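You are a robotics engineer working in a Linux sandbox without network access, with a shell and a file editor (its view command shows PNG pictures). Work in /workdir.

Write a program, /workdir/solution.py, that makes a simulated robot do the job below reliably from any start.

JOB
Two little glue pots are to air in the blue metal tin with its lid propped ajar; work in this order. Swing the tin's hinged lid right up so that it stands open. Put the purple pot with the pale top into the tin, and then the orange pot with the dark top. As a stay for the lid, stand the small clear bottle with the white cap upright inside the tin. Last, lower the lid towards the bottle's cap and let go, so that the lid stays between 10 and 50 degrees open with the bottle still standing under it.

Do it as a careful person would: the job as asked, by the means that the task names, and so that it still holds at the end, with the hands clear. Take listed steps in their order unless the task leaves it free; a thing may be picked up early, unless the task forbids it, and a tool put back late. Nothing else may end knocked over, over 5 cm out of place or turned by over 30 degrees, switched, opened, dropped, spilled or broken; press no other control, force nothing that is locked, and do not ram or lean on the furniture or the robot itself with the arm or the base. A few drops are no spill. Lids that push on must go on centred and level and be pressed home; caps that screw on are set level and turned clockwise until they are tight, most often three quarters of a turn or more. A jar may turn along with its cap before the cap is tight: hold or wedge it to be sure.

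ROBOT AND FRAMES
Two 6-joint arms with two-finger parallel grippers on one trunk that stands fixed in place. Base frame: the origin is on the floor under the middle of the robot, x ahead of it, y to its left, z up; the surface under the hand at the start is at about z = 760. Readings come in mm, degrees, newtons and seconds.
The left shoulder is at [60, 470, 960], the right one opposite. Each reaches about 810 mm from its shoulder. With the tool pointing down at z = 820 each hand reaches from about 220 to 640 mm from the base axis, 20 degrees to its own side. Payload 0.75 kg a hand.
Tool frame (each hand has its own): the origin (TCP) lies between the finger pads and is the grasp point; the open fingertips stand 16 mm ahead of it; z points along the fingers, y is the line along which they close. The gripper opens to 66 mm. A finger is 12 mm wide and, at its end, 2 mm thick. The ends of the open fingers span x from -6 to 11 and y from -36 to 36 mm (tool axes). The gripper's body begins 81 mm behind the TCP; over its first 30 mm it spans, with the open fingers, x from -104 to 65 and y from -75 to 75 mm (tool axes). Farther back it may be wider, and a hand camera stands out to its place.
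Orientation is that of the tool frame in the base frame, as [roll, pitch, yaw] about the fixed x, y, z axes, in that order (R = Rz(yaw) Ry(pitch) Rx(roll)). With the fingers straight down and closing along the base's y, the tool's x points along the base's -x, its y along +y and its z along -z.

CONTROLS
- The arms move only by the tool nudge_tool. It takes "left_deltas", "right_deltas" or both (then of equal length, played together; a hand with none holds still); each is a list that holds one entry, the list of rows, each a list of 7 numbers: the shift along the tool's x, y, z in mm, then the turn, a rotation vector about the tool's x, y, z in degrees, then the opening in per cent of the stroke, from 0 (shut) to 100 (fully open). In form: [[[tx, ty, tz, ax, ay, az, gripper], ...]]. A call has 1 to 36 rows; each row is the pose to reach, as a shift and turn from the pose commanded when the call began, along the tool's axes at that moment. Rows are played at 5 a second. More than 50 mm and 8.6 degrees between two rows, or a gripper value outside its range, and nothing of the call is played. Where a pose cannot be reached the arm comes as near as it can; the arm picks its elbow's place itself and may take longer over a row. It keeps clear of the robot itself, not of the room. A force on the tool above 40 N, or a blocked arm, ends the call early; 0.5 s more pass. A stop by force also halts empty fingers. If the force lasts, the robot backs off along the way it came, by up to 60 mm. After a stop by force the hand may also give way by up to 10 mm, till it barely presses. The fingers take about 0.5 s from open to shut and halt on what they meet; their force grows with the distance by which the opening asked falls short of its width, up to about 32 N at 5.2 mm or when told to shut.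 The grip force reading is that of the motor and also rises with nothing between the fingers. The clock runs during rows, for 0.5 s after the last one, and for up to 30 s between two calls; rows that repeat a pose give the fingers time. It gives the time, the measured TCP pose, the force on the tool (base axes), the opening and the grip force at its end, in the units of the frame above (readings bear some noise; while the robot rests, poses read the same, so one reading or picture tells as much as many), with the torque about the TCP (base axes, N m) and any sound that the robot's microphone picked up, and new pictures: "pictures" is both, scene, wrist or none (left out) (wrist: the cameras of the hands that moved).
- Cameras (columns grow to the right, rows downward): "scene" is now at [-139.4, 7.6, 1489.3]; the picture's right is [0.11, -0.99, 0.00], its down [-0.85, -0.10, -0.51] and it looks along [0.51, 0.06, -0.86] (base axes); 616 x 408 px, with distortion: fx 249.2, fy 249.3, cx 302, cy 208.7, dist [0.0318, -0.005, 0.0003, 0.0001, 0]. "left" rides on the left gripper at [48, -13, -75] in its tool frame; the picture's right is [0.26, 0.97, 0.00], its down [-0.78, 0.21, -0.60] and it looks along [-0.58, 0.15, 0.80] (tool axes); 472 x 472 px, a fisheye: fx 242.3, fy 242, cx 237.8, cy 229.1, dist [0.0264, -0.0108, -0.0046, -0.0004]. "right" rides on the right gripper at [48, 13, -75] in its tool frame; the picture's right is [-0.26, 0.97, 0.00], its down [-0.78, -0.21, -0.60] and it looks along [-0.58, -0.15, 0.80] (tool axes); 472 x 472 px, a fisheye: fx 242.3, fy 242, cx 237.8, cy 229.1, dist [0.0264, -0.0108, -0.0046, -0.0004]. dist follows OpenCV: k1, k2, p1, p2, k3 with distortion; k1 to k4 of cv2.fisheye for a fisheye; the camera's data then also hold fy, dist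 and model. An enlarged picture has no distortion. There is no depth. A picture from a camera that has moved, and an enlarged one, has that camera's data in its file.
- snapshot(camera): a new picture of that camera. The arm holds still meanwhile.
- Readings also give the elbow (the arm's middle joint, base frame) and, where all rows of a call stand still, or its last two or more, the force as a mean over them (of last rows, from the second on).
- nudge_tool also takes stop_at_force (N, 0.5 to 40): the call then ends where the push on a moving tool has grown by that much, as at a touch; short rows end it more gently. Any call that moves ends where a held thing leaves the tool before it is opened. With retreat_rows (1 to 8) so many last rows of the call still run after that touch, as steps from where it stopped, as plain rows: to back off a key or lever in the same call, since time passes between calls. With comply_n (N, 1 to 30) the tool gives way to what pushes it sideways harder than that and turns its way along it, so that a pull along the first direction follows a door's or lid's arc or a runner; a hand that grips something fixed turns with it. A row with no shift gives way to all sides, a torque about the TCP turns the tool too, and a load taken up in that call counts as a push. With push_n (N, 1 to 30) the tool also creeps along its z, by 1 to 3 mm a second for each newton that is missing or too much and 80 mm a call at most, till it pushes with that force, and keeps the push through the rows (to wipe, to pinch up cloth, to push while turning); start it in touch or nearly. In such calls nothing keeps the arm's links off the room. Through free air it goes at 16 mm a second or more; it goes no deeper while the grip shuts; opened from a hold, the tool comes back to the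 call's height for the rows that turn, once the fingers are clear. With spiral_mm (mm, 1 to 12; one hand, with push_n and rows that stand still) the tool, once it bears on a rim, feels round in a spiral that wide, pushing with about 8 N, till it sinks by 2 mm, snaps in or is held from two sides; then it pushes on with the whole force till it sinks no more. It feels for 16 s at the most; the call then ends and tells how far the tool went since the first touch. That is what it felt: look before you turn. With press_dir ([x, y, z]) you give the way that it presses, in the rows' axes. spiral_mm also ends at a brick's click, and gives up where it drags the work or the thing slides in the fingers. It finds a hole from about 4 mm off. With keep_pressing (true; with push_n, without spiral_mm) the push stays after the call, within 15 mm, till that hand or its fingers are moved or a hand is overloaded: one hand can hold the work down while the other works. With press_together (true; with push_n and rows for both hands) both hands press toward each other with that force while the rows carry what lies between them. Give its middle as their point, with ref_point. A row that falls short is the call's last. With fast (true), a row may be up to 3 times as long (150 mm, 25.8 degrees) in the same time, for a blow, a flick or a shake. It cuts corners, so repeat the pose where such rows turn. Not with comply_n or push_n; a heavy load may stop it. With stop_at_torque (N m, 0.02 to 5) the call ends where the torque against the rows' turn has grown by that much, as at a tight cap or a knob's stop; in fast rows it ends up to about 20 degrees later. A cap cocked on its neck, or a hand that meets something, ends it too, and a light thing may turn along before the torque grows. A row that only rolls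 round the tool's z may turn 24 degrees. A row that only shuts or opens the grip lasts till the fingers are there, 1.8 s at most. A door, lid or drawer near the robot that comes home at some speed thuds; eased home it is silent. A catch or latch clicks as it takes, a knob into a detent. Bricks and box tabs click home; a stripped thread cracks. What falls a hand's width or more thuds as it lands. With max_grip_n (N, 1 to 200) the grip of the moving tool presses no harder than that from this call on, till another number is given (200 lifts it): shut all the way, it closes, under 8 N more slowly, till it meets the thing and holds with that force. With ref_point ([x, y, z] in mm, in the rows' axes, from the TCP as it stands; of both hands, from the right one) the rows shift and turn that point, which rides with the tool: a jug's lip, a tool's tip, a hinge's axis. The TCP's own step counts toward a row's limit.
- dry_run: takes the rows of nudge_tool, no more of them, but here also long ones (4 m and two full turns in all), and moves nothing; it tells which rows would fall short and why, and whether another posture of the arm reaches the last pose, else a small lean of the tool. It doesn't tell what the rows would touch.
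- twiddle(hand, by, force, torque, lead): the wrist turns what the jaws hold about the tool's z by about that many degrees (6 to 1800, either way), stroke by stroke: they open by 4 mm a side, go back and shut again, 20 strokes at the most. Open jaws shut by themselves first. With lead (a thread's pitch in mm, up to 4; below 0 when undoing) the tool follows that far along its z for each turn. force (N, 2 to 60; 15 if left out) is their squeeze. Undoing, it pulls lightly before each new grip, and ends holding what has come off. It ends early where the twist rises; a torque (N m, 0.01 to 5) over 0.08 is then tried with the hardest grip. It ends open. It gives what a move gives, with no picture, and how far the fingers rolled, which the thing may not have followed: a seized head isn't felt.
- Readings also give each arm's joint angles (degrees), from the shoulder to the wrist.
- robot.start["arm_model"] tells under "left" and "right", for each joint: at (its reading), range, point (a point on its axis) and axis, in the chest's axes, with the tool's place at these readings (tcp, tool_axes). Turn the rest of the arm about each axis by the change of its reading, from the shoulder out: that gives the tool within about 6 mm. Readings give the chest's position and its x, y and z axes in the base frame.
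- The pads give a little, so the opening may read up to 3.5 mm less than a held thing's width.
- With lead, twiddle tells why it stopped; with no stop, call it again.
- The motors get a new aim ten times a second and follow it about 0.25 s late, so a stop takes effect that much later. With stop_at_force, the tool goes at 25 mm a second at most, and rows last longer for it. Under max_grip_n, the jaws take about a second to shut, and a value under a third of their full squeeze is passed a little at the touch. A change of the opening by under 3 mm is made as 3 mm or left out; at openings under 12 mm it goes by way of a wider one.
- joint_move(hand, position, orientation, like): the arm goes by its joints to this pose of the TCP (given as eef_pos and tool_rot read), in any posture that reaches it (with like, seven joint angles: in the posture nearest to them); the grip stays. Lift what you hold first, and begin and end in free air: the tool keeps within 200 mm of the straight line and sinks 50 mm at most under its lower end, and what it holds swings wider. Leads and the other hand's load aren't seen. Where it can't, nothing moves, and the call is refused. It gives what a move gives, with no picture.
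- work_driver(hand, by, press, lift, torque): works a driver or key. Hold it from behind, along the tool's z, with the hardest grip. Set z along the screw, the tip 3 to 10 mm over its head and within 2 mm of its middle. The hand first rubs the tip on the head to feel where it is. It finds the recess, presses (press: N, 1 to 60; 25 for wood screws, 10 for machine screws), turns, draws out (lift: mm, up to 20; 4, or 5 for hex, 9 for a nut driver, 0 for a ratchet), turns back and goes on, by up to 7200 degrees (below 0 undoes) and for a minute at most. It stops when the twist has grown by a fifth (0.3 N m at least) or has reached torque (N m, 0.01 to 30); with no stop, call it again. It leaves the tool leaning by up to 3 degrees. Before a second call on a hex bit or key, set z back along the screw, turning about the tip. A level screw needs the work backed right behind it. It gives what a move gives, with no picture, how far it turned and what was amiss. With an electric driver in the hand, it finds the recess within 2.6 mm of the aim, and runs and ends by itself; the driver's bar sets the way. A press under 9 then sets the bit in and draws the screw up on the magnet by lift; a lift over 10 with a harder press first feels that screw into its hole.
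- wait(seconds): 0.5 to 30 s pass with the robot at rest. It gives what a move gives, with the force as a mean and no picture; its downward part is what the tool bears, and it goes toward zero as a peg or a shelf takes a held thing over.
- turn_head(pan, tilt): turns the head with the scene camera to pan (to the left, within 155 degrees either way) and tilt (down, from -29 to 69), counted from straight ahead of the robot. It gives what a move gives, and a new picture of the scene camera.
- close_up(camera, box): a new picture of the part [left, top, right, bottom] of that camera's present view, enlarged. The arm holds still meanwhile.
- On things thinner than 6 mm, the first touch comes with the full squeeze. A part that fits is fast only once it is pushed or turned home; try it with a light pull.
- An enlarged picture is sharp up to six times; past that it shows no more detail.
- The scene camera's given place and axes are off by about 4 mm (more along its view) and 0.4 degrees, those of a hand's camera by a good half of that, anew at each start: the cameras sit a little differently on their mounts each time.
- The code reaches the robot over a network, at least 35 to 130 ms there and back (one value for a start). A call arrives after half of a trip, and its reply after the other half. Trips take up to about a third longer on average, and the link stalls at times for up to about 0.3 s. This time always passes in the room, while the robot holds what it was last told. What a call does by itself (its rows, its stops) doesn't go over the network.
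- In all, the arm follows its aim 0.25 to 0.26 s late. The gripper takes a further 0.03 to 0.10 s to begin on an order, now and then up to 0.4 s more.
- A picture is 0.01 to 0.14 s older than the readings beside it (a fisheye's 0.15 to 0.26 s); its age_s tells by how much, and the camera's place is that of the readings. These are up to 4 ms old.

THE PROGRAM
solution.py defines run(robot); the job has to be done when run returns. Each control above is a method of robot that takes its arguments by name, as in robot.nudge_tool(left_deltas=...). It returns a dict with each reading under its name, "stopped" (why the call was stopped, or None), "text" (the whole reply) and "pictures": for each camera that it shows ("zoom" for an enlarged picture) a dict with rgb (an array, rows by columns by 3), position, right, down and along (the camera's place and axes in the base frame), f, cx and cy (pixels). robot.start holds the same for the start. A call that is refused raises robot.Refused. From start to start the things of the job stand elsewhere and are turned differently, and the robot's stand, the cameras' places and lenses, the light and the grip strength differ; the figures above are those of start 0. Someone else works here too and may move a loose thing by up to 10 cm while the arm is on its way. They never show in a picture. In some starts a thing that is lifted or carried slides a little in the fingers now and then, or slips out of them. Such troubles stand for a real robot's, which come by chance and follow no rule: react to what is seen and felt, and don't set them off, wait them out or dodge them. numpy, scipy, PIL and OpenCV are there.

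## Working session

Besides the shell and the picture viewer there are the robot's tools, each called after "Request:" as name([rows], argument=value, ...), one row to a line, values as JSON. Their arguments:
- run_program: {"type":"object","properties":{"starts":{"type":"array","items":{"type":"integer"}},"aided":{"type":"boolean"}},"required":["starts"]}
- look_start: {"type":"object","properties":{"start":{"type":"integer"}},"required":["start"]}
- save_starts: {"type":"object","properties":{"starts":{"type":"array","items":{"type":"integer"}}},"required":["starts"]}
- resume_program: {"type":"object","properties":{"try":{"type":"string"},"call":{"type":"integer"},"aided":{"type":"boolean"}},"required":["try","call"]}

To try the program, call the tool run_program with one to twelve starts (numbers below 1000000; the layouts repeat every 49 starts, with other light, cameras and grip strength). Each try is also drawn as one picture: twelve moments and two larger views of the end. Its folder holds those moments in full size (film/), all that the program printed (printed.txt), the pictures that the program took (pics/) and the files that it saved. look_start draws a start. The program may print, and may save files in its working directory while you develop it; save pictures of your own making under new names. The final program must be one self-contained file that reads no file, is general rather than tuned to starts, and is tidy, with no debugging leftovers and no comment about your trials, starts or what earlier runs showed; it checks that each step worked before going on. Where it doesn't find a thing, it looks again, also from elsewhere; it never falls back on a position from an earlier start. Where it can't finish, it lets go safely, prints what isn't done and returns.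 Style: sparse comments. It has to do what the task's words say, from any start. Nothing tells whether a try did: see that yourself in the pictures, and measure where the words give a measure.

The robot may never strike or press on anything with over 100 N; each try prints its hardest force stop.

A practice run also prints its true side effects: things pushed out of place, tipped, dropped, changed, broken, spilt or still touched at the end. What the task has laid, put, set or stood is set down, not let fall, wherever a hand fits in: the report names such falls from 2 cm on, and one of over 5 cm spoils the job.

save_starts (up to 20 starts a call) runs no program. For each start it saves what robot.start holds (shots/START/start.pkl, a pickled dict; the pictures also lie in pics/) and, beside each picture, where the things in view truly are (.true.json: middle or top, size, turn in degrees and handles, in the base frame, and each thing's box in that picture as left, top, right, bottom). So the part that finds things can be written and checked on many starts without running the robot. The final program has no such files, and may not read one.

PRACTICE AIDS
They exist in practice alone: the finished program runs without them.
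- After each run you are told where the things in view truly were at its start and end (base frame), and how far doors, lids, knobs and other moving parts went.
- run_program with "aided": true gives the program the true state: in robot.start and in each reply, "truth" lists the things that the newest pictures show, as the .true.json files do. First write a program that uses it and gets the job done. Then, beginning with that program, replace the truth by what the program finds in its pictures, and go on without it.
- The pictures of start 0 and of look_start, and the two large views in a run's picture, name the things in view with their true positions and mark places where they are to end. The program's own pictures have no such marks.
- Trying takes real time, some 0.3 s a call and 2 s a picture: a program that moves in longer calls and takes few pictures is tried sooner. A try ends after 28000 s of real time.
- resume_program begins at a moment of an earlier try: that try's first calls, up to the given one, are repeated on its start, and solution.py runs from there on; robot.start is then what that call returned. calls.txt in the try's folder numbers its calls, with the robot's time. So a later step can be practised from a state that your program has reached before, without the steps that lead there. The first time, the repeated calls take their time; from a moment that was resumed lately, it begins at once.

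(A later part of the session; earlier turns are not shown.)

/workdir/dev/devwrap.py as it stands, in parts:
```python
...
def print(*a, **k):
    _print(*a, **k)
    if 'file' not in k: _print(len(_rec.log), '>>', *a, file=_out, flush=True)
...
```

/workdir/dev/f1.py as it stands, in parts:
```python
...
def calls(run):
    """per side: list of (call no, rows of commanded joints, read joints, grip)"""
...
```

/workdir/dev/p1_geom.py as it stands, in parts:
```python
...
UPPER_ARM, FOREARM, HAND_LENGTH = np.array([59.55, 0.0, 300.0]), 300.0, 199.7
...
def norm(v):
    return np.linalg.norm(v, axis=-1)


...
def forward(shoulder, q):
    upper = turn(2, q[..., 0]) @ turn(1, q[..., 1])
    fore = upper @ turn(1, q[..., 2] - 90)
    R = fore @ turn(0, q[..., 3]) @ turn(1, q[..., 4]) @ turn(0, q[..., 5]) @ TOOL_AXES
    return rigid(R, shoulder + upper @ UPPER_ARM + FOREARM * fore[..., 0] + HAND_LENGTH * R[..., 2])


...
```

```bash
cd /workdir/dev; grep -v " T " ../runs/015_start38/log.txt | cut -c1-260 | sed -n 1,32p; python - <<'EOF'
from f1 import *
sh,L=calls('015_start38')['right']
for n,rows,q,g,f in L:
    if 44<n<72:
        T=forward(sh,q); print(n,q,'lag',rows[-1]-q,round(norm(T[:3,3]-HAND_LENGTH*T[:3,2]-sh)),f,g)
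EOF
```

```text
41 scene tin Tin(412.6,-128.2,57.0,0.0) 0.98
42 spot purple pot 0.45 [ 363.9 -415.8  760. ] False
43 spot purple pot 0.94 [ 326.3 -316.4  764. ] False
44 spot orange pot 0.99 [ 363.2 -415.4  760. ] False
45 spot bottle 1.00 [387.5  89.4 760. ] False
45 >> right 1 -0.0 16.0
47 wrist tin Tin(409.2,-125.3,57.0,0.0) 1.18 all=0.94 body=1.00 label=1.00 lid=0.81 tab=1.00
49 wrist tin Tin(409.4,-125.1,56.7,0.0) 0.07 all=0.90 label=0.97 lid=0.81 tab=1.00
51 wrist tin Tin(409.3,-124.9,56.6,0.0) 0.25 all=0.88 label=0.88 lid=0.85 tab=1.00
53 >> tip y 184.1 z 2.6 x -0.1 -> 49.8
56 wrist tin Tin(409.8,-124.8,56.6,0.0) 0.12 all=0.89 label=0.88 lid=0.88 tab=1.00
58 >> tip y 182.5 z 4.9 x -0.6 -> 26.7
61 wrist tin Tin(409.5,-124.7,56.6,0.0) 0.18 all=0.87 body=0.62 label=0.88 lid=0.82 tab=1.00
63   # nudge_tool ['stopped in row 6 (right hand): the held thing left the tool; the commanded pose is now the measured one']
63 >> tip y 183.5 z 3.8 x -1.5 -> 26.1
66 wrist tin Tin(410.1,-124.3,56.8,0.0) 0.29 all=0.90 body=0.78 label=0.88 lid=0.85 tab=1.00
68 >> tip y 184.9 z 13.6 x -5.0 -> 21.4
71 wrist tin Tin(410.3,-124.1,56.8,0.0) 0.13 all=0.88 body=0.78 label=0.88 lid=0.79 tab=1.00
73 >> tip y 187.0 z 15.1 x -5.9 -> 24.4
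76 wrist tin Tin(410.3,-124.2,56.8,0.0) 0.26 all=0.87 body=0.62 label=0.88 lid=0.80 tab=1.00
78 >> tip y 185.9 z 14.0 x -6.6 -> 16.1
81 wrist tin Tin(410.2,-124.3,56.8,0.0) 0.05 all=0.88 body=0.75 label=0.88 lid=0.80 tab=1.00
83 >> tip y 185.5 z 7.9 x -4.1 -> 21.4
86 wrist tin Tin(410.1,-124.1,56.8,0.0) 0.27 all=0.86 body=0.62 label=0.88 lid=0.76 tab=1.00
88 >> tip y 188.2 z 11.8 x -5.4 -> 25.9
91 wrist tin Tin(410.3,-124.1,56.7,0.0) 0.11 all=0.86 body=0.62 label=0.88 lid=0.77 tab=1.00
93 >> tip y 184.4 z 7.8 x -3.4 -> 26.6
96 wrist tin Tin(410.1,-124.2,56.7,0.0) 0.19 all=0.88 body=0.75 label=0.88 lid=0.82 tab=1.00
98 >> tip y 185.5 z 2.0 x -3.2 -> 49.8
101 wrist tin Tin(411.7,-122.4,57.3,0.0) 0.23 all=0.88 body=0.62 label=0.88 lid=0.88 tab=0.97
103 >> tip y 185.5 z 1.7 x -4.0 -> 49.8
106 wrist tin Tin(412.5,-121.6,57.6,0.0) 0.18 all=0.85 body=0.62 label=0.91 lid=0.88 tab=0.83
46 [  27.37   47.17   51.44   11.78   87.89 -120.7 ] lag [ 0.2  -0.68  0.27  0.01 -0.47 -0.12] 569 [-22.4, -11.3, -2.0] 66.0
48 [  34.48   41.2    69.11   -1.95   68.07 -112.03] lag [ 0.09 -0.56  0.42 -0.1  -0.47 -0.12] 530 [3.1, 0.8, 5.5] 66.0
50 [  34.29   40.58   69.01   -2.06   68.52 -112.21] lag [-0.21 -2.71 -0.95  0.    0.45 -0.19] 530 [-0.3, -0.5, -8.5] 66.0
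52 [  35.44   39.77   70.69   -2.04   67.82 -111.14] lag [ 0.16 -2.86  0.05  0.15 -0.12  0.39] 526 [18.8, 12.8, -3.2] 66.0
53 [  35.47   39.75   70.67   -2.14   67.82 -111.17] lag [-0.04 -1.55 -0.35  0.08 -0.01  0.03] 526 [-0.3, -0.4, 0.8] 49.8
54 [  35.47   39.75   70.63   -2.14   67.86 -111.18] lag [ 0.01 -1.58 -0.33 -0.01 -0.05  0.01] 526 [-0.9, -0.4, -3.0] 65.8
55 [  34.29   40.86   68.72   -2.1    68.63 -112.09] lag [-0.2  -0.5  -0.53  0.23  0.17 -0.28] 531 [-17.2, -11.7, 0.3] 65.8
57 [  35.45   39.93   70.31   -1.78   68.25 -111.02] lag [ 0.12 -2.85  0.31 -0.09 -0.61  0.23] 527 [14.5, 10.3, -4.6] 65.8
58 [  35.5    39.91   69.91   -1.82   68.76 -111.07] lag [-0.05 -1.56  0.03  0.02 -0.51  0.05] 528 [-0.8, -0.4, -1.3] 26.7
59 [  35.55   39.88   69.85   -1.95   68.91 -110.98] lag [-0.05 -1.55 -0.31  0.13 -0.16 -0.09] 528 [-7.1, -5.8, -3.4] 65.5
60 [  34.32   41.16   68.19   -1.99   68.9  -112.21] lag [-0.25 -0.62 -0.12  0.03 -0.15 -0.2 ] 533 [-11.9, -7.7, 0.6] 65.5
62 [  35.47   39.66   71.03   -2.03   67.28 -111.1 ] lag [ 0.12 -2.54 -0.26  0.13  0.18  0.37] 525 [19.0, 12.9, -3.4] 65.5Traceback (most recent call last):
  File "<stdin>", line 5, in <module>
TypeError: 'NoneType' object is not subscriptable
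```

```bash
cd /workdir/dev && wc -l p*.py devwrap.py && cat p1_geom.py
```

```text
  234 p1_geom.py
  385 p2_view.py
  249 p3_robot.py
  297 p4_plan.py
  334 p5_job.py
   17 plot.py
   44 devwrap.py
 1560 total
"""Air two glue pots in a tin whose lid is propped ajar on a bottle.

Millimetres, degrees and newtons throughout. The world frame is the base frame as the
scene camera sees it; each hand finds its true pose in it from the grain of the bench.
A hand pose is (x, y, z, heading, lean, tilt): the jaws close across the heading, and the
fingers lean from the vertical towards the heading and tilt to its left.
"""
from contextlib import suppress
from copy import copy
from dataclasses import astuple, dataclass, replace
from functools import cache, partial

import cv2
import numpy as np
from scipy.optimize import least_squares
from scipy.sparse import csr_matrix
from scipy.sparse.csgraph import dijkstra
from scipy.spatial import cKDTree
from scipy.spatial.transform import Rotation

BENCH_Z = 760.0
WORK_LOW, WORK_HIGH = np.array([225.0, -620.0]), np.array([570.0, 620.0])

TIN_HALF = np.array([120.0, 85.0])
TIN_FLOOR_Z, TIN_RIM_Z = BENCH_Z + 4, BENCH_Z + 70
HINGE_Y, HINGE_Z = 87.0, BENCH_Z + 71
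LID_BOX = np.array([[-120.0, 2, 0], [120, 172, 2]])
TAB_BOX = np.array([[-25.0, 172, -0.5], [25, 185, 2.5]])
LABEL_BOX = np.array([[-30.0, 76, 2], [30, 98, 2]])
TIN_BOX = np.array([[*-TIN_HALF, BENCH_Z], [*TIN_HALF, TIN_RIM_Z]])
LID_OPEN, PROPPED = 105.0, (10.0, 50.0)
THING_RADIUS = 17.0
BOTTLE_PARTS = [(THING_RADIUS, 0.5, 62), (11.5, 85, 99)]
CARRY_LEANS = np.array([-30.0, -15, 0, 10, 20, 28, 35, 42, 55])
TAB_WIDTH, TAB_PINCH, TAB_VIEW = 50.0, (0.0, 183.5, 1.0), 40.0

UPPER_ARM, FOREARM, HAND_LENGTH = np.array([59.55, 0.0, 300.0]), 300.0, 199.7
TOOL_AXES = np.array([[0.0, 0, 1], [0, 1, 0], [-1, 0, 0]])
JOINT_RANGE = np.array([[-120.0, -98, 15, -160, 12, -160], [120, 64, 180, 160, 118, 160]])
REACH, EASY_REACH = 589.0, 560.0
TRAVEL_RADIUS = 9.0
SIGHTING_POSES = [(310, 280, 960, 0, 0), (340, 200, 940, 70, 15), (320, 120, 950, -80, 10),
                  (330, 60, 1020, -30, 35), (350, 170, 940, 120, -15), (300, 250, 930, -120, -10)]
POSE_SCALE = np.array([1, 1, 1, 1.5, 2.5, 2.5])
FOREARM_BALLS = [(0.1, 42), (0.2, 42), (0.3, 42), (0.4, 40), (0.5, 30), (0.6, 28), (0.7, 28), (0.8, 30), (0.9, 42), (1, 50)]
FULL_OPENING, RELEASE_OPENING = 66.0, 48.0
TIP, TIP_HALF_WIDTH, FINGER_TAPER = np.array([3.3, 0.0, 16.0]), 5.1, np.array([-0.29, 0.23])


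class Trouble(Exception):
    """A step that did not work out."""


def turn(axis, degrees):
    """Rotation matrices about the x (0), y (1) or z (2) axis."""
    a = np.radians(degrees)
    i, j = (axis + 1) % 3, (axis + 2) % 3
    R = np.zeros(np.shape(a) + (3, 3))
    R[..., axis, axis] = 1
    R[..., i, i] = R[..., j, j] = np.cos(a)
    R[..., j, i], R[..., i, j] = np.sin(a), -np.sin(a)
    return R


def rigid(R, p):
    T = np.zeros(np.shape(R)[:-2] + (4, 4))
    T[..., :3, :3], T[..., :3, 3], T[..., 3, 3] = R, p, 1
    return T


def from_twist(x):
    return rigid(Rotation.from_rotvec(x[3:6], degrees=True).as_matrix(), x[:3])


def twist_between(A, B):
    """Shift and rotation vector that take A to B, in the outer frame."""
    R = B[..., :3, :3] @ np.swapaxes(A[..., :3, :3], -1, -2)
    spin = Rotation.from_matrix(R).as_rotvec(degrees=True)
    return np.concatenate([B[..., :3, 3] - A[..., :3, 3], spin], -1)


def apply(T, points):
    return np.asarray(points, float) @ np.swapaxes(T[..., :3, :3], -1, -2) + T[..., None, :3, 3]


def norm(v):
    return np.linalg.norm(v, axis=-1)


def wrap(degrees):
    return (degrees + 180) % 360 - 180


def bearing(v):
    return np.degrees(np.arctan2(v[..., 1], v[..., 0]))


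def grid(*axes):
    return np.stack(np.meshgrid(*axes, indexing="ij"), -1).reshape(-1, len(axes))


def tool_frame(pose):
    pose = np.asarray(pose, float)
    R = turn(2, pose[..., 3]) @ turn(1, -pose[..., 4]) @ turn(0, pose[..., 5]) @ np.diag([-1.0, 1, -1])
    return rigid(R, pose[..., :3])


def pose_with(tool_point, at, heading, lean, tilt=0.0):
    """The hand pose that puts a point of the tool at a place."""
    at = np.asarray(at, float)
    pose = np.stack(np.broadcast_arrays(at[..., 0], at[..., 1], at[..., 2], heading, lean, tilt), -1)
    pose[..., :3] -= (tool_frame(pose)[..., :3, :3] @ np.asarray(tool_point)[..., None])[..., 0]
    return pose


def shifted(pose, x=0.0, y=0.0, z=0.0):
    return pose + np.array([x, y, z, 0, 0, 0])


def backed(pose, distance):
    out = np.array(pose, float)
    out[..., :3] -= distance * tool_frame(pose)[..., :3, 2]
    return out


def forward(shoulder, q):
    upper = turn(2, q[..., 0]) @ turn(1, q[..., 1])
    fore = upper @ turn(1, q[..., 2] - 90)
    R = fore @ turn(0, q[..., 3]) @ turn(1, q[..., 4]) @ turn(0, q[..., 5]) @ TOOL_AXES
    return rigid(R, shoulder + upper @ UPPER_ARM + FOREARM * fore[..., 0] + HAND_LENGTH * R[..., 2])


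def weight_levers(joints):
    """The lever of the arm's weight about each joint, in metres."""
    q = joints + 0.01 * np.eye(7, 6)
    T, elbow = forward(np.zeros(3), q), turn(1, q[:, 1]) @ UPPER_ARM
    height = 0.26 * elbow[:, 2] + 0.74 * T[:, 2, 3] - 115 * T[:, 2, 2]
    return (height[:6] - height[6]) / np.radians(10)


def inverse(shoulder, T):
    """Joint angles (elbow up, wrist bent down), elbow and wrist. Out of reach, the arm is straight."""
    wrist = T[..., :3, 3] - HAND_LENGTH * T[..., :3, 2]
    w = wrist - shoulder
    out, span, upper = norm(w[..., :2]), norm(w), norm(UPPER_ARM)
    rise = np.arctan2(w[..., 2], out)
    rise = rise + np.arccos(np.clip((upper**2 + span**2 - FOREARM**2) / (2 * upper * span), -1, 1))
    dip = np.degrees(np.arctan2(upper * np.sin(rise) - w[..., 2], out - upper * np.cos(rise)))
    q0 = bearing(w)
    q1 = np.degrees(np.arctan2(UPPER_ARM[2], UPPER_ARM[0]) - rise)
    M = turn(1, -dip) @ turn(2, -q0) @ T[..., :3, :3] @ TOOL_AXES.T
    q3 = np.degrees(np.arctan2(M[..., 1, 0], -M[..., 2, 0]))
    q4 = np.degrees(np.arccos(np.clip(M[..., 0, 0], -1, 1)))
    q5 = np.degrees(np.arctan2(M[..., 0, 1], M[..., 0, 2]))
    elbow = shoulder + turn(2, q0) @ turn(1, q1) @ UPPER_ARM
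    return np.stack([q0, q1, dip - q1 + 90, q3, q4, q5], -1), elbow, wrist


@dataclass
class Tin:
    """The tin's x runs along the hinge and its y towards it; the lid's y points from hinge to tab."""
    x: float
    y: float
    yaw: float
    angle: float = 0.0

    def body(self):
        return rigid(turn(2, self.yaw), [self.x, self.y, 0])

    def lid(self, angle=None):
        angle = self.angle if angle is None else angle
        return self.body() @ rigid(turn(2, 180) @ turn(0, angle), [0, HINGE_Y, HINGE_Z])

    def is_ajar(self):
        return 3 < self.angle < LID_OPEN - 2

    def local(self, xy):
        return (np.asarray(xy) - [self.x, self.y]) @ turn(2, self.yaw)[:2, :2]

    def outside_by(self, xy):
        return (np.abs(self.local(xy)) - TIN_HALF).max(-1)

    def floor_z(self, xy):
        return TIN_FLOOR_Z if self.outside_by(xy) < 0 else BENCH_Z

    def moved_from(self, before, point):
        """Where a point of the tin has gone since it stood as before."""
        return apply(self.body() @ np.linalg.inv(before.body()), [point])[0]


@dataclass(eq=False)
class Thing:
    """A cylinder with a round top; foot is the middle of its base.

    rim_hue weighs the logarithms of red, green and blue so that a pot's rim stands out.
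    """
    name: str
    height: float
    top_radius: float
    rim_hue: tuple
    grip_height: float
    grip_depth: float
    grip_force: float
    least_score: float
    foot: np.ndarray = None

    @property
    def in_tin(self):
        return self.foot is not None and self.foot[2] > BENCH_Z

    def solid(self, foot=None):
        foot = self.foot if foot is None else foot
        return solid(np.eye(4), foot, foot + [0, 0, self.height], THING_RADIUS)

    def hull(self):
        rim = THING_RADIUS * turn(2, np.arange(0, 360, 30))[..., 0]
        return self.foot + np.r_[rim, rim + [0, 0, self.height]]

    def pose(self, foot, heading, lean):
        return pose_with(TIP - [0, 0, self.grip_depth], foot + [0, 0, self.grip_height], heading, lean)

    def load(self, lean):
        """Balls round the thing in the frame of the tool that holds it."""
        balls = chain((0, 0, 10, 23), (0, 0, self.height - 8, 23))
        into_tool = np.linalg.inv(tool_frame(self.pose(np.zeros(3), 0, lean)))
        return np.c_[apply(into_tool, balls[:, :3]), balls[:, 3]]


def job_things():
    return [Thing("purple pot", 18, 15.4, (0.5, -1, 0.5), 11.5, 7, 18, 0.6),
            Thing("orange pot", 18, 15.4, (1, -0.75, -0.25), 11.5, 7, 18, 0.6),
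            Thing("bottle", 99, 11.2, None, 57, 12, 15, 0.82)]
```

```bash
cd /workdir/dev && cat p3_robot.py
```

```text
class Head:
    """The scene camera."""
    SLACK = np.array([5, 5, 8, 0.5, 0.5, 0.5])

    def __init__(self, robot):
        self.robot = robot
        self.error = np.zeros(6)
        self.picture = robot.start["pictures"]["scene"]

    def view(self, picture):
        view = View(picture)
        view.frame = view.frame @ from_twist(self.error)
        return view

    def turn(self, pan, tilt):
        self.picture = self.robot.turn_head(pan=pan, tilt=tilt)["pictures"]["scene"]

    def whole(self):
        return self.view(self.robot.snapshot(camera="scene")["pictures"]["scene"])

    def zoom_picture(self, points):
        view = self.view(self.picture)
        uv = view.project(points).reshape(-1, 2)
        size = np.array(view.clear.shape[::-1])
        half = np.minimum(max((np.ptp(uv, axis=0) / size).max(), 1 / 6), 1) * size / 2
        middle = np.clip((uv.min(0) + uv.max(0)) / 2, half, size - half)
        box = [int(v) for v in np.r_[middle - half, middle + half]]
        return self.robot.close_up(camera="scene", box=box)["pictures"]["zoom"]

    def zoom(self, points):
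        return self.view(self.zoom_picture(points))


def finger_corners(opening, sign):
    """Corners of a convex body round one finger, in the tool's frame."""
    corners = []
    for back, wider in ((0, 0), (60, 10), (75, 0)):
        xs = TIP[0] + TIP_HALF_WIDTH * np.array([-1, 1]) + FINGER_TAPER * back + [0, wider]
        corners.append(grid(xs, sign * (opening / 2 + np.array([0, 2 + min(0.4 * back, 24)])), [TIP[2] - back]))
    return np.concatenate(corners)


def fingertip_outline():
    low, high = TIP[0] - TIP_HALF_WIDTH, TIP[0] + TIP_HALF_WIDTH
    lines = []
    for sign in (-1, 1):
        a, b = (np.array([x, sign * (FULL_OPENING / 2 + 0.4), TIP[2]]) for x in (low, high))
        lines += [line_points(a, b, 1, 1.5),
                  line_points(a, a + 30 * np.array([FINGER_TAPER[0], sign * 0.06, -1]), 2, 1.5),
                  line_points(b, b + 25 * np.array([FINGER_TAPER[1], sign * 0.36, -1]), 2, 1.5)]
    return np.concatenate(lines, 1)


class Hand:
    """One arm, moved by true poses: allows for its joints' offsets, friction and sag."""
    FRICTION = np.array([0.14, 0.48, 0.3, 0.09, 0.22, 0.2])
    LOADED_FRICTION = np.array([0, 1.65, 0.61, 2.5, 1.2, 0])
    SAG = np.array([0, 3.53, 1.77, 13.3, 7.85, 0])
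    SLACK = np.array([1.5, 0.7, 0.7, 3, 3, 3, 2, 2, 2, 0.25, 0.25, 0.25])

    def __init__(self, robot, side):
        self.robot, self.side = robot, side
        self.reading = robot.start
        self.shoulder = np.round(np.add(robot.start["chest position"], robot.start["arm_model"][side]["point"][1]))
        self.mount = np.linalg.inv(self.read_frame()) @ View(robot.start["pictures"][side]).frame
        self.error = np.zeros(12)
        self.sightings = []
        self.grip = 100.0
        self.pose = self.held_width = None
        self.rest = np.array([300, np.sign(self.shoulder[1]) * 500, 1100, 0, 0, 0])
        self.command, self.play = self.joints, np.zeros(6)

    def read_frame(self):
        R = Rotation.from_euler("xyz", self.reading[self.side + "_tool_rot"], degrees=True).as_matrix()
        return rigid(R, self.reading[self.side + "_eef_pos"])

    @property
    def joints(self):
        return inverse(self.shoulder, self.read_frame())[0]

    @property
    def opening(self):
        return self.reading[self.side + "_grip_width"]

    def frame(self, joints=None, error=None):
        """Where the tool truly is."""
        joints = self.joints if joints is None else joints
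        error = self.error if error is None else error
        return forward(self.shoulder + error[6:9], joints + error[:6])

    def camera(self, joints=None, error=None):
        error = self.error if error is None else error
        twist = from_twist(np.r_[0, 0, 0, error[9:]])
        twist[:3, 3] = TIP - twist[:3, :3] @ TIP
        return self.frame(joints, error) @ twist @ self.mount

    def posture(self, poses):
        """Joint readings, elbow and wrist for true poses."""
        joints, elbow, wrist = inverse(self.shoulder + self.error[6:9], tool_frame(poses))
        return joints - self.error[:6], elbow, wrist

    def miss(self):
        return self.pose[:3] - self.frame()[:3, 3]

    def jump(self, pose):
        """Go to a pose in free air by the joints, which also makes the commanded pose known."""
        joints = self.posture(pose)[0]
        frame = forward(self.shoulder, joints)
        angles = Rotation.from_matrix(frame[:3, :3]).as_euler("xyz", degrees=True)
        self.reading = self.robot.joint_move(hand=self.side, position=frame[:3, 3].tolist(), orientation=angles.tolist())
        self.command, self.pose = joints, np.array(pose, float)

    def play_rows(self, aims, **options):
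        """Command joint aims, adding rows where two lie too far apart."""
        rows, last = [], self.command
        for aim in aims:
            gap = twist_between(*forward(self.shoulder, np.array([last, aim])))
            rows += list(np.linspace(last, aim, 2 + int(max(norm(gap[:3]) / 42, norm(gap[3:]) / 7.5)))[1:])
            last = aim
        for part in np.array_split(rows, -(-len(rows) // 36)):
            steps = np.linalg.inv(forward(self.shoulder, self.command)) @ forward(self.shoulder, part)
            deltas = np.c_[twist_between(np.eye(4), steps), np.full(len(steps), self.grip)]
            self.reading = self.robot.nudge_tool(**{self.side + "_deltas": [deltas.tolist()]}, **options)
            self.command = part[-1]
            if self.reading["stopped"]:
                self.command, self.play = self.joints, np.zeros(6)
                return

    def aim(self, joints):
        """The command that brings the joints to these readings."""
        levers = weight_levers(joints)
        return joints + self.SAG * levers + (self.FRICTION + self.LOADED_FRICTION * np.abs(levers)) * self.play

    def step(self, poses):
        """One call through closely spaced poses. Gives the index of the one it got to."""
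        last, aims = self.joints, []
        for wanted in self.posture(poses)[0]:
            self.play = np.clip(self.play + (wanted - last) / 0.06, -1, 1)
            aims.append(self.aim(wanted))
            last = wanted
        self.play_rows(aims + aims[-1:])
        gaps = norm(twist_between(self.frame(), tool_frame(poses)) * [1, 1, 1, 3, 3, 3])
        return gaps.argmin() if self.reading["stopped"] else len(poses) - 1

    def follow(self, corners, spacing=20.0):
        """Move along a path. A stretched arm reads its own friction as a force, so there a stop is tried again."""
        ahead, stops = polyline(unwound(self.shoulder, [self.pose, *corners]), spacing), 0
        while len(ahead):
            reached = self.step(ahead[:24])
            stopped = self.reading["stopped"] or ""
            self.pose, ahead = ahead[reached], ahead[reached + (not stopped):]
            stops += bool(stopped)
            if self.held_width and (self.opening < self.held_width - 6 or "left the tool" in stopped):
                self.held_width = None
                raise Trouble(f"the {self.side} hand has lost its hold")
            stretched = norm(self.posture(self.pose)[2] - self.shoulder) > EASY_REACH
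            if stops > 3 * stretched or norm(self.miss()) > 20:
                raise Trouble(f"the {self.side} hand is held back")

    def arrive(self, corners, tolerance):
        """Move slowly, and make up for a small miss."""
        self.follow(corners, 3)
        for _ in range(2):
            if 0.6 * tolerance < norm(self.miss()) < 2 * tolerance:
                self.follow([self.pose])
        if norm(self.miss()) > tolerance:
            raise Trouble(f"the {self.side} hand did not get to its place")

    def set_grip(self, opening, **options):
        self.grip, self.play = 100 * opening / FULL_OPENING, np.zeros(6)
        self.play_rows([self.aim(self.joints)] * 6, **options)

    def grasp(self, width, force):
        self.set_grip(0, max_grip_n=force)
        if not width - 4 < self.opening < width + 2.5:
            raise Trouble(f"the {self.side} hand closed to {self.opening:.0f} mm instead of {width:.0f}")
        self.held_width = width

    def release(self, opening):
        self.held_width = None
        self.set_grip(opening)

    def hulls(self):
        """Corners of convex bodies round the upper arm, the forearm and the hand."""
        _, elbow, wrist = inverse(self.shoulder, self.frame())
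        cube = grid(*[[-45, 45]] * 3)
        body = np.r_[grid([-115, 75], [-80, 80], [-HAND_LENGTH, -65]), grid([-15, 20], [-40, 40], [TIP[2] + 15])]
        return np.r_[self.shoulder + cube, elbow + cube], np.r_[elbow + cube, wrist + cube], apply(self.frame(), body)

    def picture(self):
        return self.robot.snapshot(camera=self.side)["pictures"][self.side]

    def view(self, picture):
        view = View(picture, self.camera())
        for sign in (-1, 1):
            view.hide(apply(self.frame(), finger_corners(self.opening, sign)))
        return view

    def find_fingertips(self, pictures):
        """Fix the camera's place on the hand from where the open fingers show."""
        view = View(pictures[0], self.mount)
        image = np.mean([4 * np.log(View(picture).rgb.max(2) + 10) for picture in pictures], 0)
        points, tangents = fingertip_outline()
        shift, _, found = fit_edges(view, lambda _: lambda x: (points - x, tangents), np.zeros(3), 10, (8, 4, 2, 1), image)
        if found.mean() > 0.7:
            self.mount = rigid(view.frame[:3, :3], view.eye + shift)
        return found.mean() > 0.7

    def sight(self, picture, bench):
        """Keep what a picture shows of the bench's grain, and refit the arm's errors."""
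        seen = bench.locate(self.view(picture), 16 if len(self.sightings) > 2 else 40)
        if seen is None:
            return False
        rays, points = seen
        tool, here = self.frame(), on_bench(self.camera(), rays)
        wobbles = np.diag([0.5, 0.5, 0.5, 0.15, 0.15, 0.1])
        J = np.transpose([(on_bench(tool @ from_twist(w) @ np.linalg.inv(tool) @ self.camera(), rays) - here).ravel()
                          for w in wobbles])
        whiten = np.linalg.inv(np.linalg.cholesky(J @ J.T + 0.4**2 * np.eye(len(J))))
        self.sightings.append((self.joints, rays, apply(np.linalg.inv(bench.camera), points), whiten))
        self.error = least_squares(self.misfit, self.error, args=(bench.camera,), x_scale=self.SLACK).x
        return True

    def misfit(self, error, scene_camera):
        parts = [whiten @ (on_bench(self.camera(joints, error), rays) - on_bench(scene_camera, scene_rays)).ravel()
                 for joints, rays, scene_rays, whiten in self.sightings]
        return np.concatenate([*parts, error / self.SLACK])

    def look(self, bench):
        picture = self.picture()
        self.sight(picture, bench)
        return self.view(picture)


def calibrate_scene(head, hands, bench):
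    """Fit the scene camera's own error together with those of the arms."""
    given = bench.camera @ np.linalg.inv(from_twist(head.error))

    def misfit(x):
        camera = given @ from_twist(x[:6])
        return np.concatenate([x[:6] / head.SLACK] + [h.misfit(e, camera) for h, e in zip(hands, x[6:].reshape(-1, 12))])

    x = np.concatenate([head.error] + [hand.error for hand in hands])
    x = least_squares(misfit, x, x_scale=np.concatenate([head.SLACK] + [hand.SLACK for hand in hands])).x
    head.error = x[:6]
    for hand, error in zip(hands, x[6:].reshape(-1, 12)):
        hand.error = error
```

```bash
cd /workdir/dev && cat p5_job.py
```

```text
class Job:
    """Looks, does the first step that is still open, and looks again."""

    def __init__(self, robot):
        self.head = Head(robot)
        self.hands = [Hand(robot, side) for side in ("right", "left")]
        self.things = job_things()
        self.bottle = self.things[-1]
        self.tin = self.bench = self.middle = None
        self.way_out, self.loads = {}, {}

    def prepare(self):
        """Map the bench and learn where cameras and fingertips truly are."""
        for hand in self.hands:
            hand.jump(hand.rest)
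        self.head.turn(0, 55)
        tiles = [self.head.zoom_picture(grid([215, 505], [y - 170, y + 170], [BENCH_Z])) for y in (-440, -145, 145, 440)]
        self.bench = BenchMap([self.head.view(tile) for tile in tiles])
        for hand in self.hands:
            side, pictures = np.sign(hand.shoulder[1]), []
            for x, y, z, swivel, lean in SIGHTING_POSES:
                heading = bearing(np.array([x, side * y]) - hand.shoulder[:2]) - side * swivel
                hand.follow([(x, side * y, z, heading, lean, 0)], 25)
                pictures.append(hand.picture())
                hand.sight(pictures[-1], self.bench)
            hand.follow([hand.rest], 25)
            if len(hand.sightings) < 3 or not hand.find_fingertips(pictures):
                raise Trouble(f"the {hand.side} hand could not find its bearings")
        calibrate_scene(self.head, self.hands, self.bench)
        self.bench = BenchMap([self.head.view(tile) for tile in tiles])

    def surroundings(self, without=None):
        known = [thing for thing in self.things if thing.foot is not None]
        back = max([520] + [thing.foot[0] + THING_RADIUS + 8 for thing in known])
        return room_solids(self.middle, back) + [thing.solid() for thing in known if thing is not without]

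    def solids(self, without=None):
        return wall_solids(self.tin) + lid_solids(self.tin) + self.surroundings(without)

    def travel(self, hand, goal):
        hand.follow(route(hand, hand.pose, goal, FULL_OPENING, self.solids())[0])

    def zoom(self, points):
        view = self.head.zoom(points)
        for hand in self.hands:
            for hull in hand.hulls():
                view.hide(hull)
        return view

    def move_tin(self, tin):
        for thing in self.things:
            if thing.in_tin:
                thing.foot = tin.moved_from(self.tin, thing.foot)
        self.middle = tin.y if self.middle is None else self.middle
        self.tin = tin

    def resting_angle(self):
        """The lid's angle when it lies on the near edge of the bottle's cap."""
        out = HINGE_Y - self.tin.local(self.bottle.foot[:2])[1] - self.bottle.top_radius
        return float(np.degrees(np.arctan2(TIN_FLOOR_Z + self.bottle.height - HINGE_Z, out)))

    def tin_zoom(self, tin, margin):
        corners = [apply(tin.body(), grid(*TIN_BOX.T)), apply(tin.lid(), grid(*LID_BOX.T))]
        return self.zoom(np.concatenate(corners)[:, None] + grid([-margin, margin], [-margin, margin], [0]))

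    def tin_candidates(self):
        """Views with guesses of the tin in them, the likeliest first."""
        if self.tin:
            yield self.tin_zoom(self.tin, 30), [self.tin]
            angles = [0.0, LID_OPEN] + ([self.resting_angle()] if self.bottle.in_tin else [])
            states = [replace(self.tin, angle=angle) for angle in angles]
            view = self.tin_zoom(states[1], 120)
            yield view, states
            yield view, [guess for state in states for guess in shifted_tin_guesses(view, state)]
        for guesses in shut_tin_guesses(self.head.whole()):
            yield self.tin_zoom(guesses[0], 50), guesses
        for hand in self.hands:
            if np.allclose(hand.pose, hand.rest, atol=0.1):
                hand.follow([(340, 0.35 * hand.rest[1], hand.rest[2], 0, 20, 0)])
                view = hand.look(self.bench)
                hand.follow([hand.rest])
                yield view, sum(shut_tin_guesses(view), [])

    def find_tin(self):
        fits = []
        for view, guesses in self.tin_candidates():
            fits += [fit_distant_tin(view, guess) for guess in guesses]
            tin, score = max(fits, key=lambda fit: fit[1])
            LOG("scene tin", tin, score)
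            if score > 0.8:
                break
        if score < 0.68:
            raise Trouble("the tin was not found")
        self.move_tin(tin)

    def check_tin(self, hand, reaches=(5, 3, 1.5)):
        """Measure the tin afresh from a hand's camera. Gives how much higher it lies than the hand reckons."""
        view = hand.look(self.bench)
        slack = [1.2, 1.2, 0.3, 0.4 if self.tin.is_ajar() else 0.01, 0.8, 0.2, 0.2]
        tin, rise, shares = fit_tin(view, self.tin, hand.frame()[:3, 3], slack, reaches)
        LOG("wrist tin", tin, rise, shares)
        if shares.get("all", 0) < 0.5:
            raise Trouble("the tin is not where it was")
        self.move_tin(tin)
        return rise

    def spot(self, thing, view, low, high, allowance=0.0):
        """Look for a thing within a rectangle, and note its place."""
        floor_z = self.tin.floor_z((low + high) / 2)
        for score, foot in find_tops(view, thing, np.maximum(low, WORK_LOW), np.minimum(high, WORK_HIGH), floor_z):
            top = foot + [0, 0, thing.height]
            rivals = [other for other in self.things if other is not thing and other.foot is not None]
            taken = any(norm(np.diff(view.project([top, other.foot + [0, 0, other.height]]), axis=0))
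                        < 10 * view.pixels_per_mm(top) for other in rivals)
            LOG("spot", thing.name, score, foot, taken)
            if score > thing.least_score - allowance and not taken:
                thing.foot = np.r_[foot[:2], self.tin.floor_z(foot[:2])]
                return True
        return False

    def check_thing(self, thing, hand, radius):
        """Measure a thing afresh from a hand's camera."""
        near, view = thing.foot[:2], hand.look(self.bench)
        if thing is self.bottle:
            frame, share = fit_bottle(view, rigid(np.eye(3), thing.foot), [5, 5, 1, 0.01, 0.01, 0.01], (radius / 2 + 2, 3, 1.5))
            LOG("bottle fit", share, frame[:3, 3], thing.foot)
            if share > 0.62:
                thing.foot = np.r_[frame[:2, 3], thing.foot[2]]
                return
        if not self.spot(thing, view, near - radius, near + radius, 0.2):
            thing.foot = None
            raise Trouble(f"the {thing.name} is not where it should be")

    def find_from_head(self, thing):
        places = [] if thing.foot is None else [thing.foot[:2]]
        places += [np.array([400, self.middle + dy]) for dy in sorted((-330, -110, 110, 330), reverse=thing is self.bottle)]
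        for place in places:
            low, high = place - [175, 130], place + [175, 130]
            view = self.zoom(grid(*zip(low - 20, high + 20), [BENCH_Z + thing.height]))
            if self.spot(thing, view, low, high) or (thing.foot is not None and self.hidden(thing, view.eye)):
                return True
        return False

    def hidden(self, thing, eye):
        top = thing.hull()[12:]
        return any(behind_box(box, *(apply(np.linalg.inv(frame), p) for p in ([eye], top))).any()
                   for frame, box in ((self.tin.body(), TIN_BOX), (self.tin.lid(), LID_BOX)))

    def find_from_hands(self, thing):
        """Look into and behind the tin, and then along the bench."""
        thing.foot = None
        for dx, dy in (0, 0), (40, -190), (40, 190), (-170, 0), (0, -350), (0, 350):
            target = np.array([self.tin.x + dx, self.tin.y + dy, BENCH_Z])
            hand, pose = viewpoint(self.hands, target, self.solids())
            if hand and thing.foot is None:
                self.travel(hand, pose)
                self.spot(thing, hand.look(self.bench), target[:2] - 160, target[:2] + 160)
                self.travel(hand, hand.rest)

    def survey(self):
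        self.find_tin()
        if self.tin.angle < PROPPED[0] and self.bottle.in_tin:
            self.bottle.foot = None
        for thing in self.things:
            if not thing.in_tin and not self.find_from_head(thing):
                self.find_from_hands(thing)

    def choose_swing(self, end):
        for swing in plan_swings(self.hands, self.tin, end, self.surroundings())[:6]:
            with suppress(Trouble):
                goal = swing.way_in(self.tin, self.tin.angle)[0]
                return swing, route(swing.hand, swing.hand.pose, goal, FULL_OPENING, self.solids())[0]
        raise Trouble("no hand can move the lid")

    def swing_lid(self, end):
        swing, path = self.choose_swing(end)
        hand, start = swing.hand, self.tin.angle
        LOG("swing", hand.side, swing.flip, swing.tilt, swing.leans[::3], swing.cost)
        hand.follow(path)
        rise = self.check_tin(hand)
        way = shifted(swing.way_in(self.tin, self.tin.angle), z=rise)
        self.way_out[hand] = way[::-1]
        hand.follow(way[:3], 8)
        rise = (rise + self.check_tin(hand, (3, 1.5))) / 2
        hand.arrive(shifted(swing.way_in(self.tin, self.tin.angle), z=rise)[2:], 3)
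        LOG("at tab", hand.miss())
        hand.grasp(TAB_WIDTH, 15)
        try:
            hand.follow(swing.arc(self.tin, end, rise), 7)
            LOG("lid", end, hand.miss(), hand.opening)
        except Trouble:
            if hand.held_width:
                hand.follow(swing.arc(self.tin, start, 0), 7)
            raise
        finally:
            angle = swing.angle(self.tin)
            self.way_out[hand] = swing.way_in(self.tin, angle)[::-1]
            lies = self.resting_angle() if self.bottle.in_tin else 0.0
            self.tin = replace(self.tin, angle=LID_OPEN if angle > 90 else lies)

    def tin_feet(self, thing):
        """Free places on the tin's floor; those for the bottle give a safe angle of the lid."""
        ys = np.arange(-54, 19 if thing is self.bottle else 55, 18)
        return self.free(thing, apply(self.tin.body(), grid(np.arange(-90, 91, 22.5), ys, [TIN_FLOOR_Z])))

    def bench_feet(self, thing):
        feet = grid(np.arange(275, 480, 40), self.middle + np.arange(-300, 301, 40), [BENCH_Z])
        return self.free(thing, feet[(self.tin.outside_by(feet[:, :2]) > 45) & self.bench.is_bare(feet)])

    def free(self, thing, feet):
        others = [other.foot for other in self.things if other is not thing and other.foot is not None]
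        return feet[np.all([norm(feet - foot) > 48 for foot in others + [np.zeros(3)]], 0)]

    def choose_carry(self, thing):
        solids, feet = self.solids(thing), self.tin_feet(thing)
        if thing is not self.bottle and self.bottle.foot is not None:
            later = plan_carries(self.hands, self.bottle, self.solids(self.bottle), self.tin_feet(self.bottle), [])
            kept = later[0].leave.feet if later else apply(self.tin.body(), [(0, -18, TIN_FLOOR_Z)])
            feet = feet[norm(feet - kept) > 48]
        best, least = None, np.inf
        for carry in plan_carries(self.hands, thing, solids, feet, self.bench_feet(thing))[:6]:
            if carry.cost + 1 < least:
                with suppress(Trouble):
                    hand, over_take = carry.hand, carry.take.ways[0]
                    there, _ = route(hand, hand.pose, over_take, FULL_OPENING, self.solids())
                    onward, toll = route(hand, over_take, carry.leave.ways[0], 2 * THING_RADIUS, solids, thing.load(over_take[4]))
                    if carry.cost + toll / 300 < least:
                        best, least = (carry, there, onward), carry.cost + toll / 300
        if best is None:
            raise Trouble(f"no hand can get the {thing.name} into the tin")
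        return best

    def carry(self, thing):
        if thing.foot is None:
            raise Trouble(f"the {thing.name} was not found")
        carry, there, onward = self.choose_carry(thing)
        LOG("carry", thing.name, carry.hand.side, carry.cost, carry.take.ways[-1], carry.leave.ways[-1], len(onward), onward[:, 2].max())
        carry.hand.follow(there)
        self.pick_up(carry.hand, thing, carry.take)
        self.set_down(carry.hand, onward, carry.leave)

    def pick_up(self, hand, thing, take):
        self.check_thing(thing, hand, 12)
        way = shifted(take.ways, *(thing.foot - take.feet))
        self.way_out[hand] = way[::-1]
        if thing.in_tin:
            hand.release(RELEASE_OPENING)
        hand.follow(way[:-1], 10)
        self.check_thing(thing, hand, 6)
        way = shifted(take.ways, *(thing.foot - take.feet))
        hand.arrive(way[-2:], 3.5)
        LOG("at thing", hand.miss())
        hand.grasp(2 * THING_RADIUS, thing.grip_force)
        LOG("width", hand.opening)
        self.loads[hand], thing.foot = thing, None
        hand.follow(way[-2::-1], 8)
        del self.way_out[hand]

    def set_down(self, hand, path, leave):
        thing, foot = self.loads[hand], leave.feet
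        hand.follow(path, 15)
        if foot[2] > BENCH_Z:
            before = self.tin
            self.check_tin(hand)
            foot = self.tin.moved_from(before, foot)
        way = shifted(leave.ways, *(foot - leave.feet))
        self.way_out[hand] = way[::-1]
        hand.follow(way[:-1], 10)
        hand.follow([shifted(way[-1], z=-1)], 3)
        LOG("at floor", hand.miss(), hand.opening)
        hand.release(RELEASE_OPENING)
        thing.foot = foot
        self.back_out(hand)
        self.check_thing(thing, hand, 15)

    def put_aside(self, hand):
        """Set down on the bench what a hand still holds."""
        with suppress(Trouble):
            self.find_tin()
        thing, lean = self.loads[hand], hand.pose[4]
        leaves = stances(hand, thing, self.bench_feet(thing), self.solids()).leaning(lean)
        for k in np.argsort(leaves.costs + norm((leaves.ways[:, 0] - hand.pose) * POSE_SCALE) / 100)[:1]:
            path, _ = route(hand, hand.pose, leaves[k].ways[0], 2 * THING_RADIUS, self.solids(), thing.load(lean))
            self.set_down(hand, path, leaves[k])

    def back_out(self, hand):
        """Leave the way the hand came in. It lets go of the lid, but not of a thing."""
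        if not (hand.held_width and hand in self.loads):
            self.loads.pop(hand, None)
            if hand.grip < 50:
                hand.release(FULL_OPENING if hand.opening > 42 else RELEASE_OPENING)
        way = self.way_out.pop(hand, [])
        if len(way):
            hand.follow(way[norm(way[:, :3] - hand.frame()[:3, 3]).argmin():], 8)
        if hand.grip < 100 and hand not in self.loads:
            hand.release(FULL_OPENING)

    def clear_hands(self):
        for hand in self.hands:
            self.back_out(hand)
            if hand in self.loads:
                self.put_aside(hand)
            if not np.allclose(hand.pose, hand.rest, atol=0.1):
                self.travel(hand, hand.rest)

    def left_to_do(self):
        waiting = [thing for thing in self.things if not thing.in_tin]
        if not waiting and PROPPED[0] < self.tin.angle < PROPPED[1]:
            return []
        steps = [(f"put the {thing.name} into the tin", partial(self.carry, thing)) for thing in waiting]
        if not self.tin or self.tin.angle < 95:
            steps.insert(0, ("open the lid", partial(self.swing_lid, LID_OPEN - 1)))
        return steps + [("lower the lid onto the bottle", lambda: self.swing_lid(self.resting_angle() + 0.8))]

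    def work(self):
        self.prepare()
        for _ in range(14):
            try:
                self.clear_hands()
                self.survey()
                steps = self.left_to_do()
                if not steps:
                    return
                LOG("NEXT", steps[0][0])
                steps[0][1]()
            except Trouble as trouble:
                print("Trouble:", trouble)
        self.clear_hands()


def run(robot):
    job = Job(robot)
    job.work()
    print("Not done:", [name for name, _ in job.left_to_do()])
```

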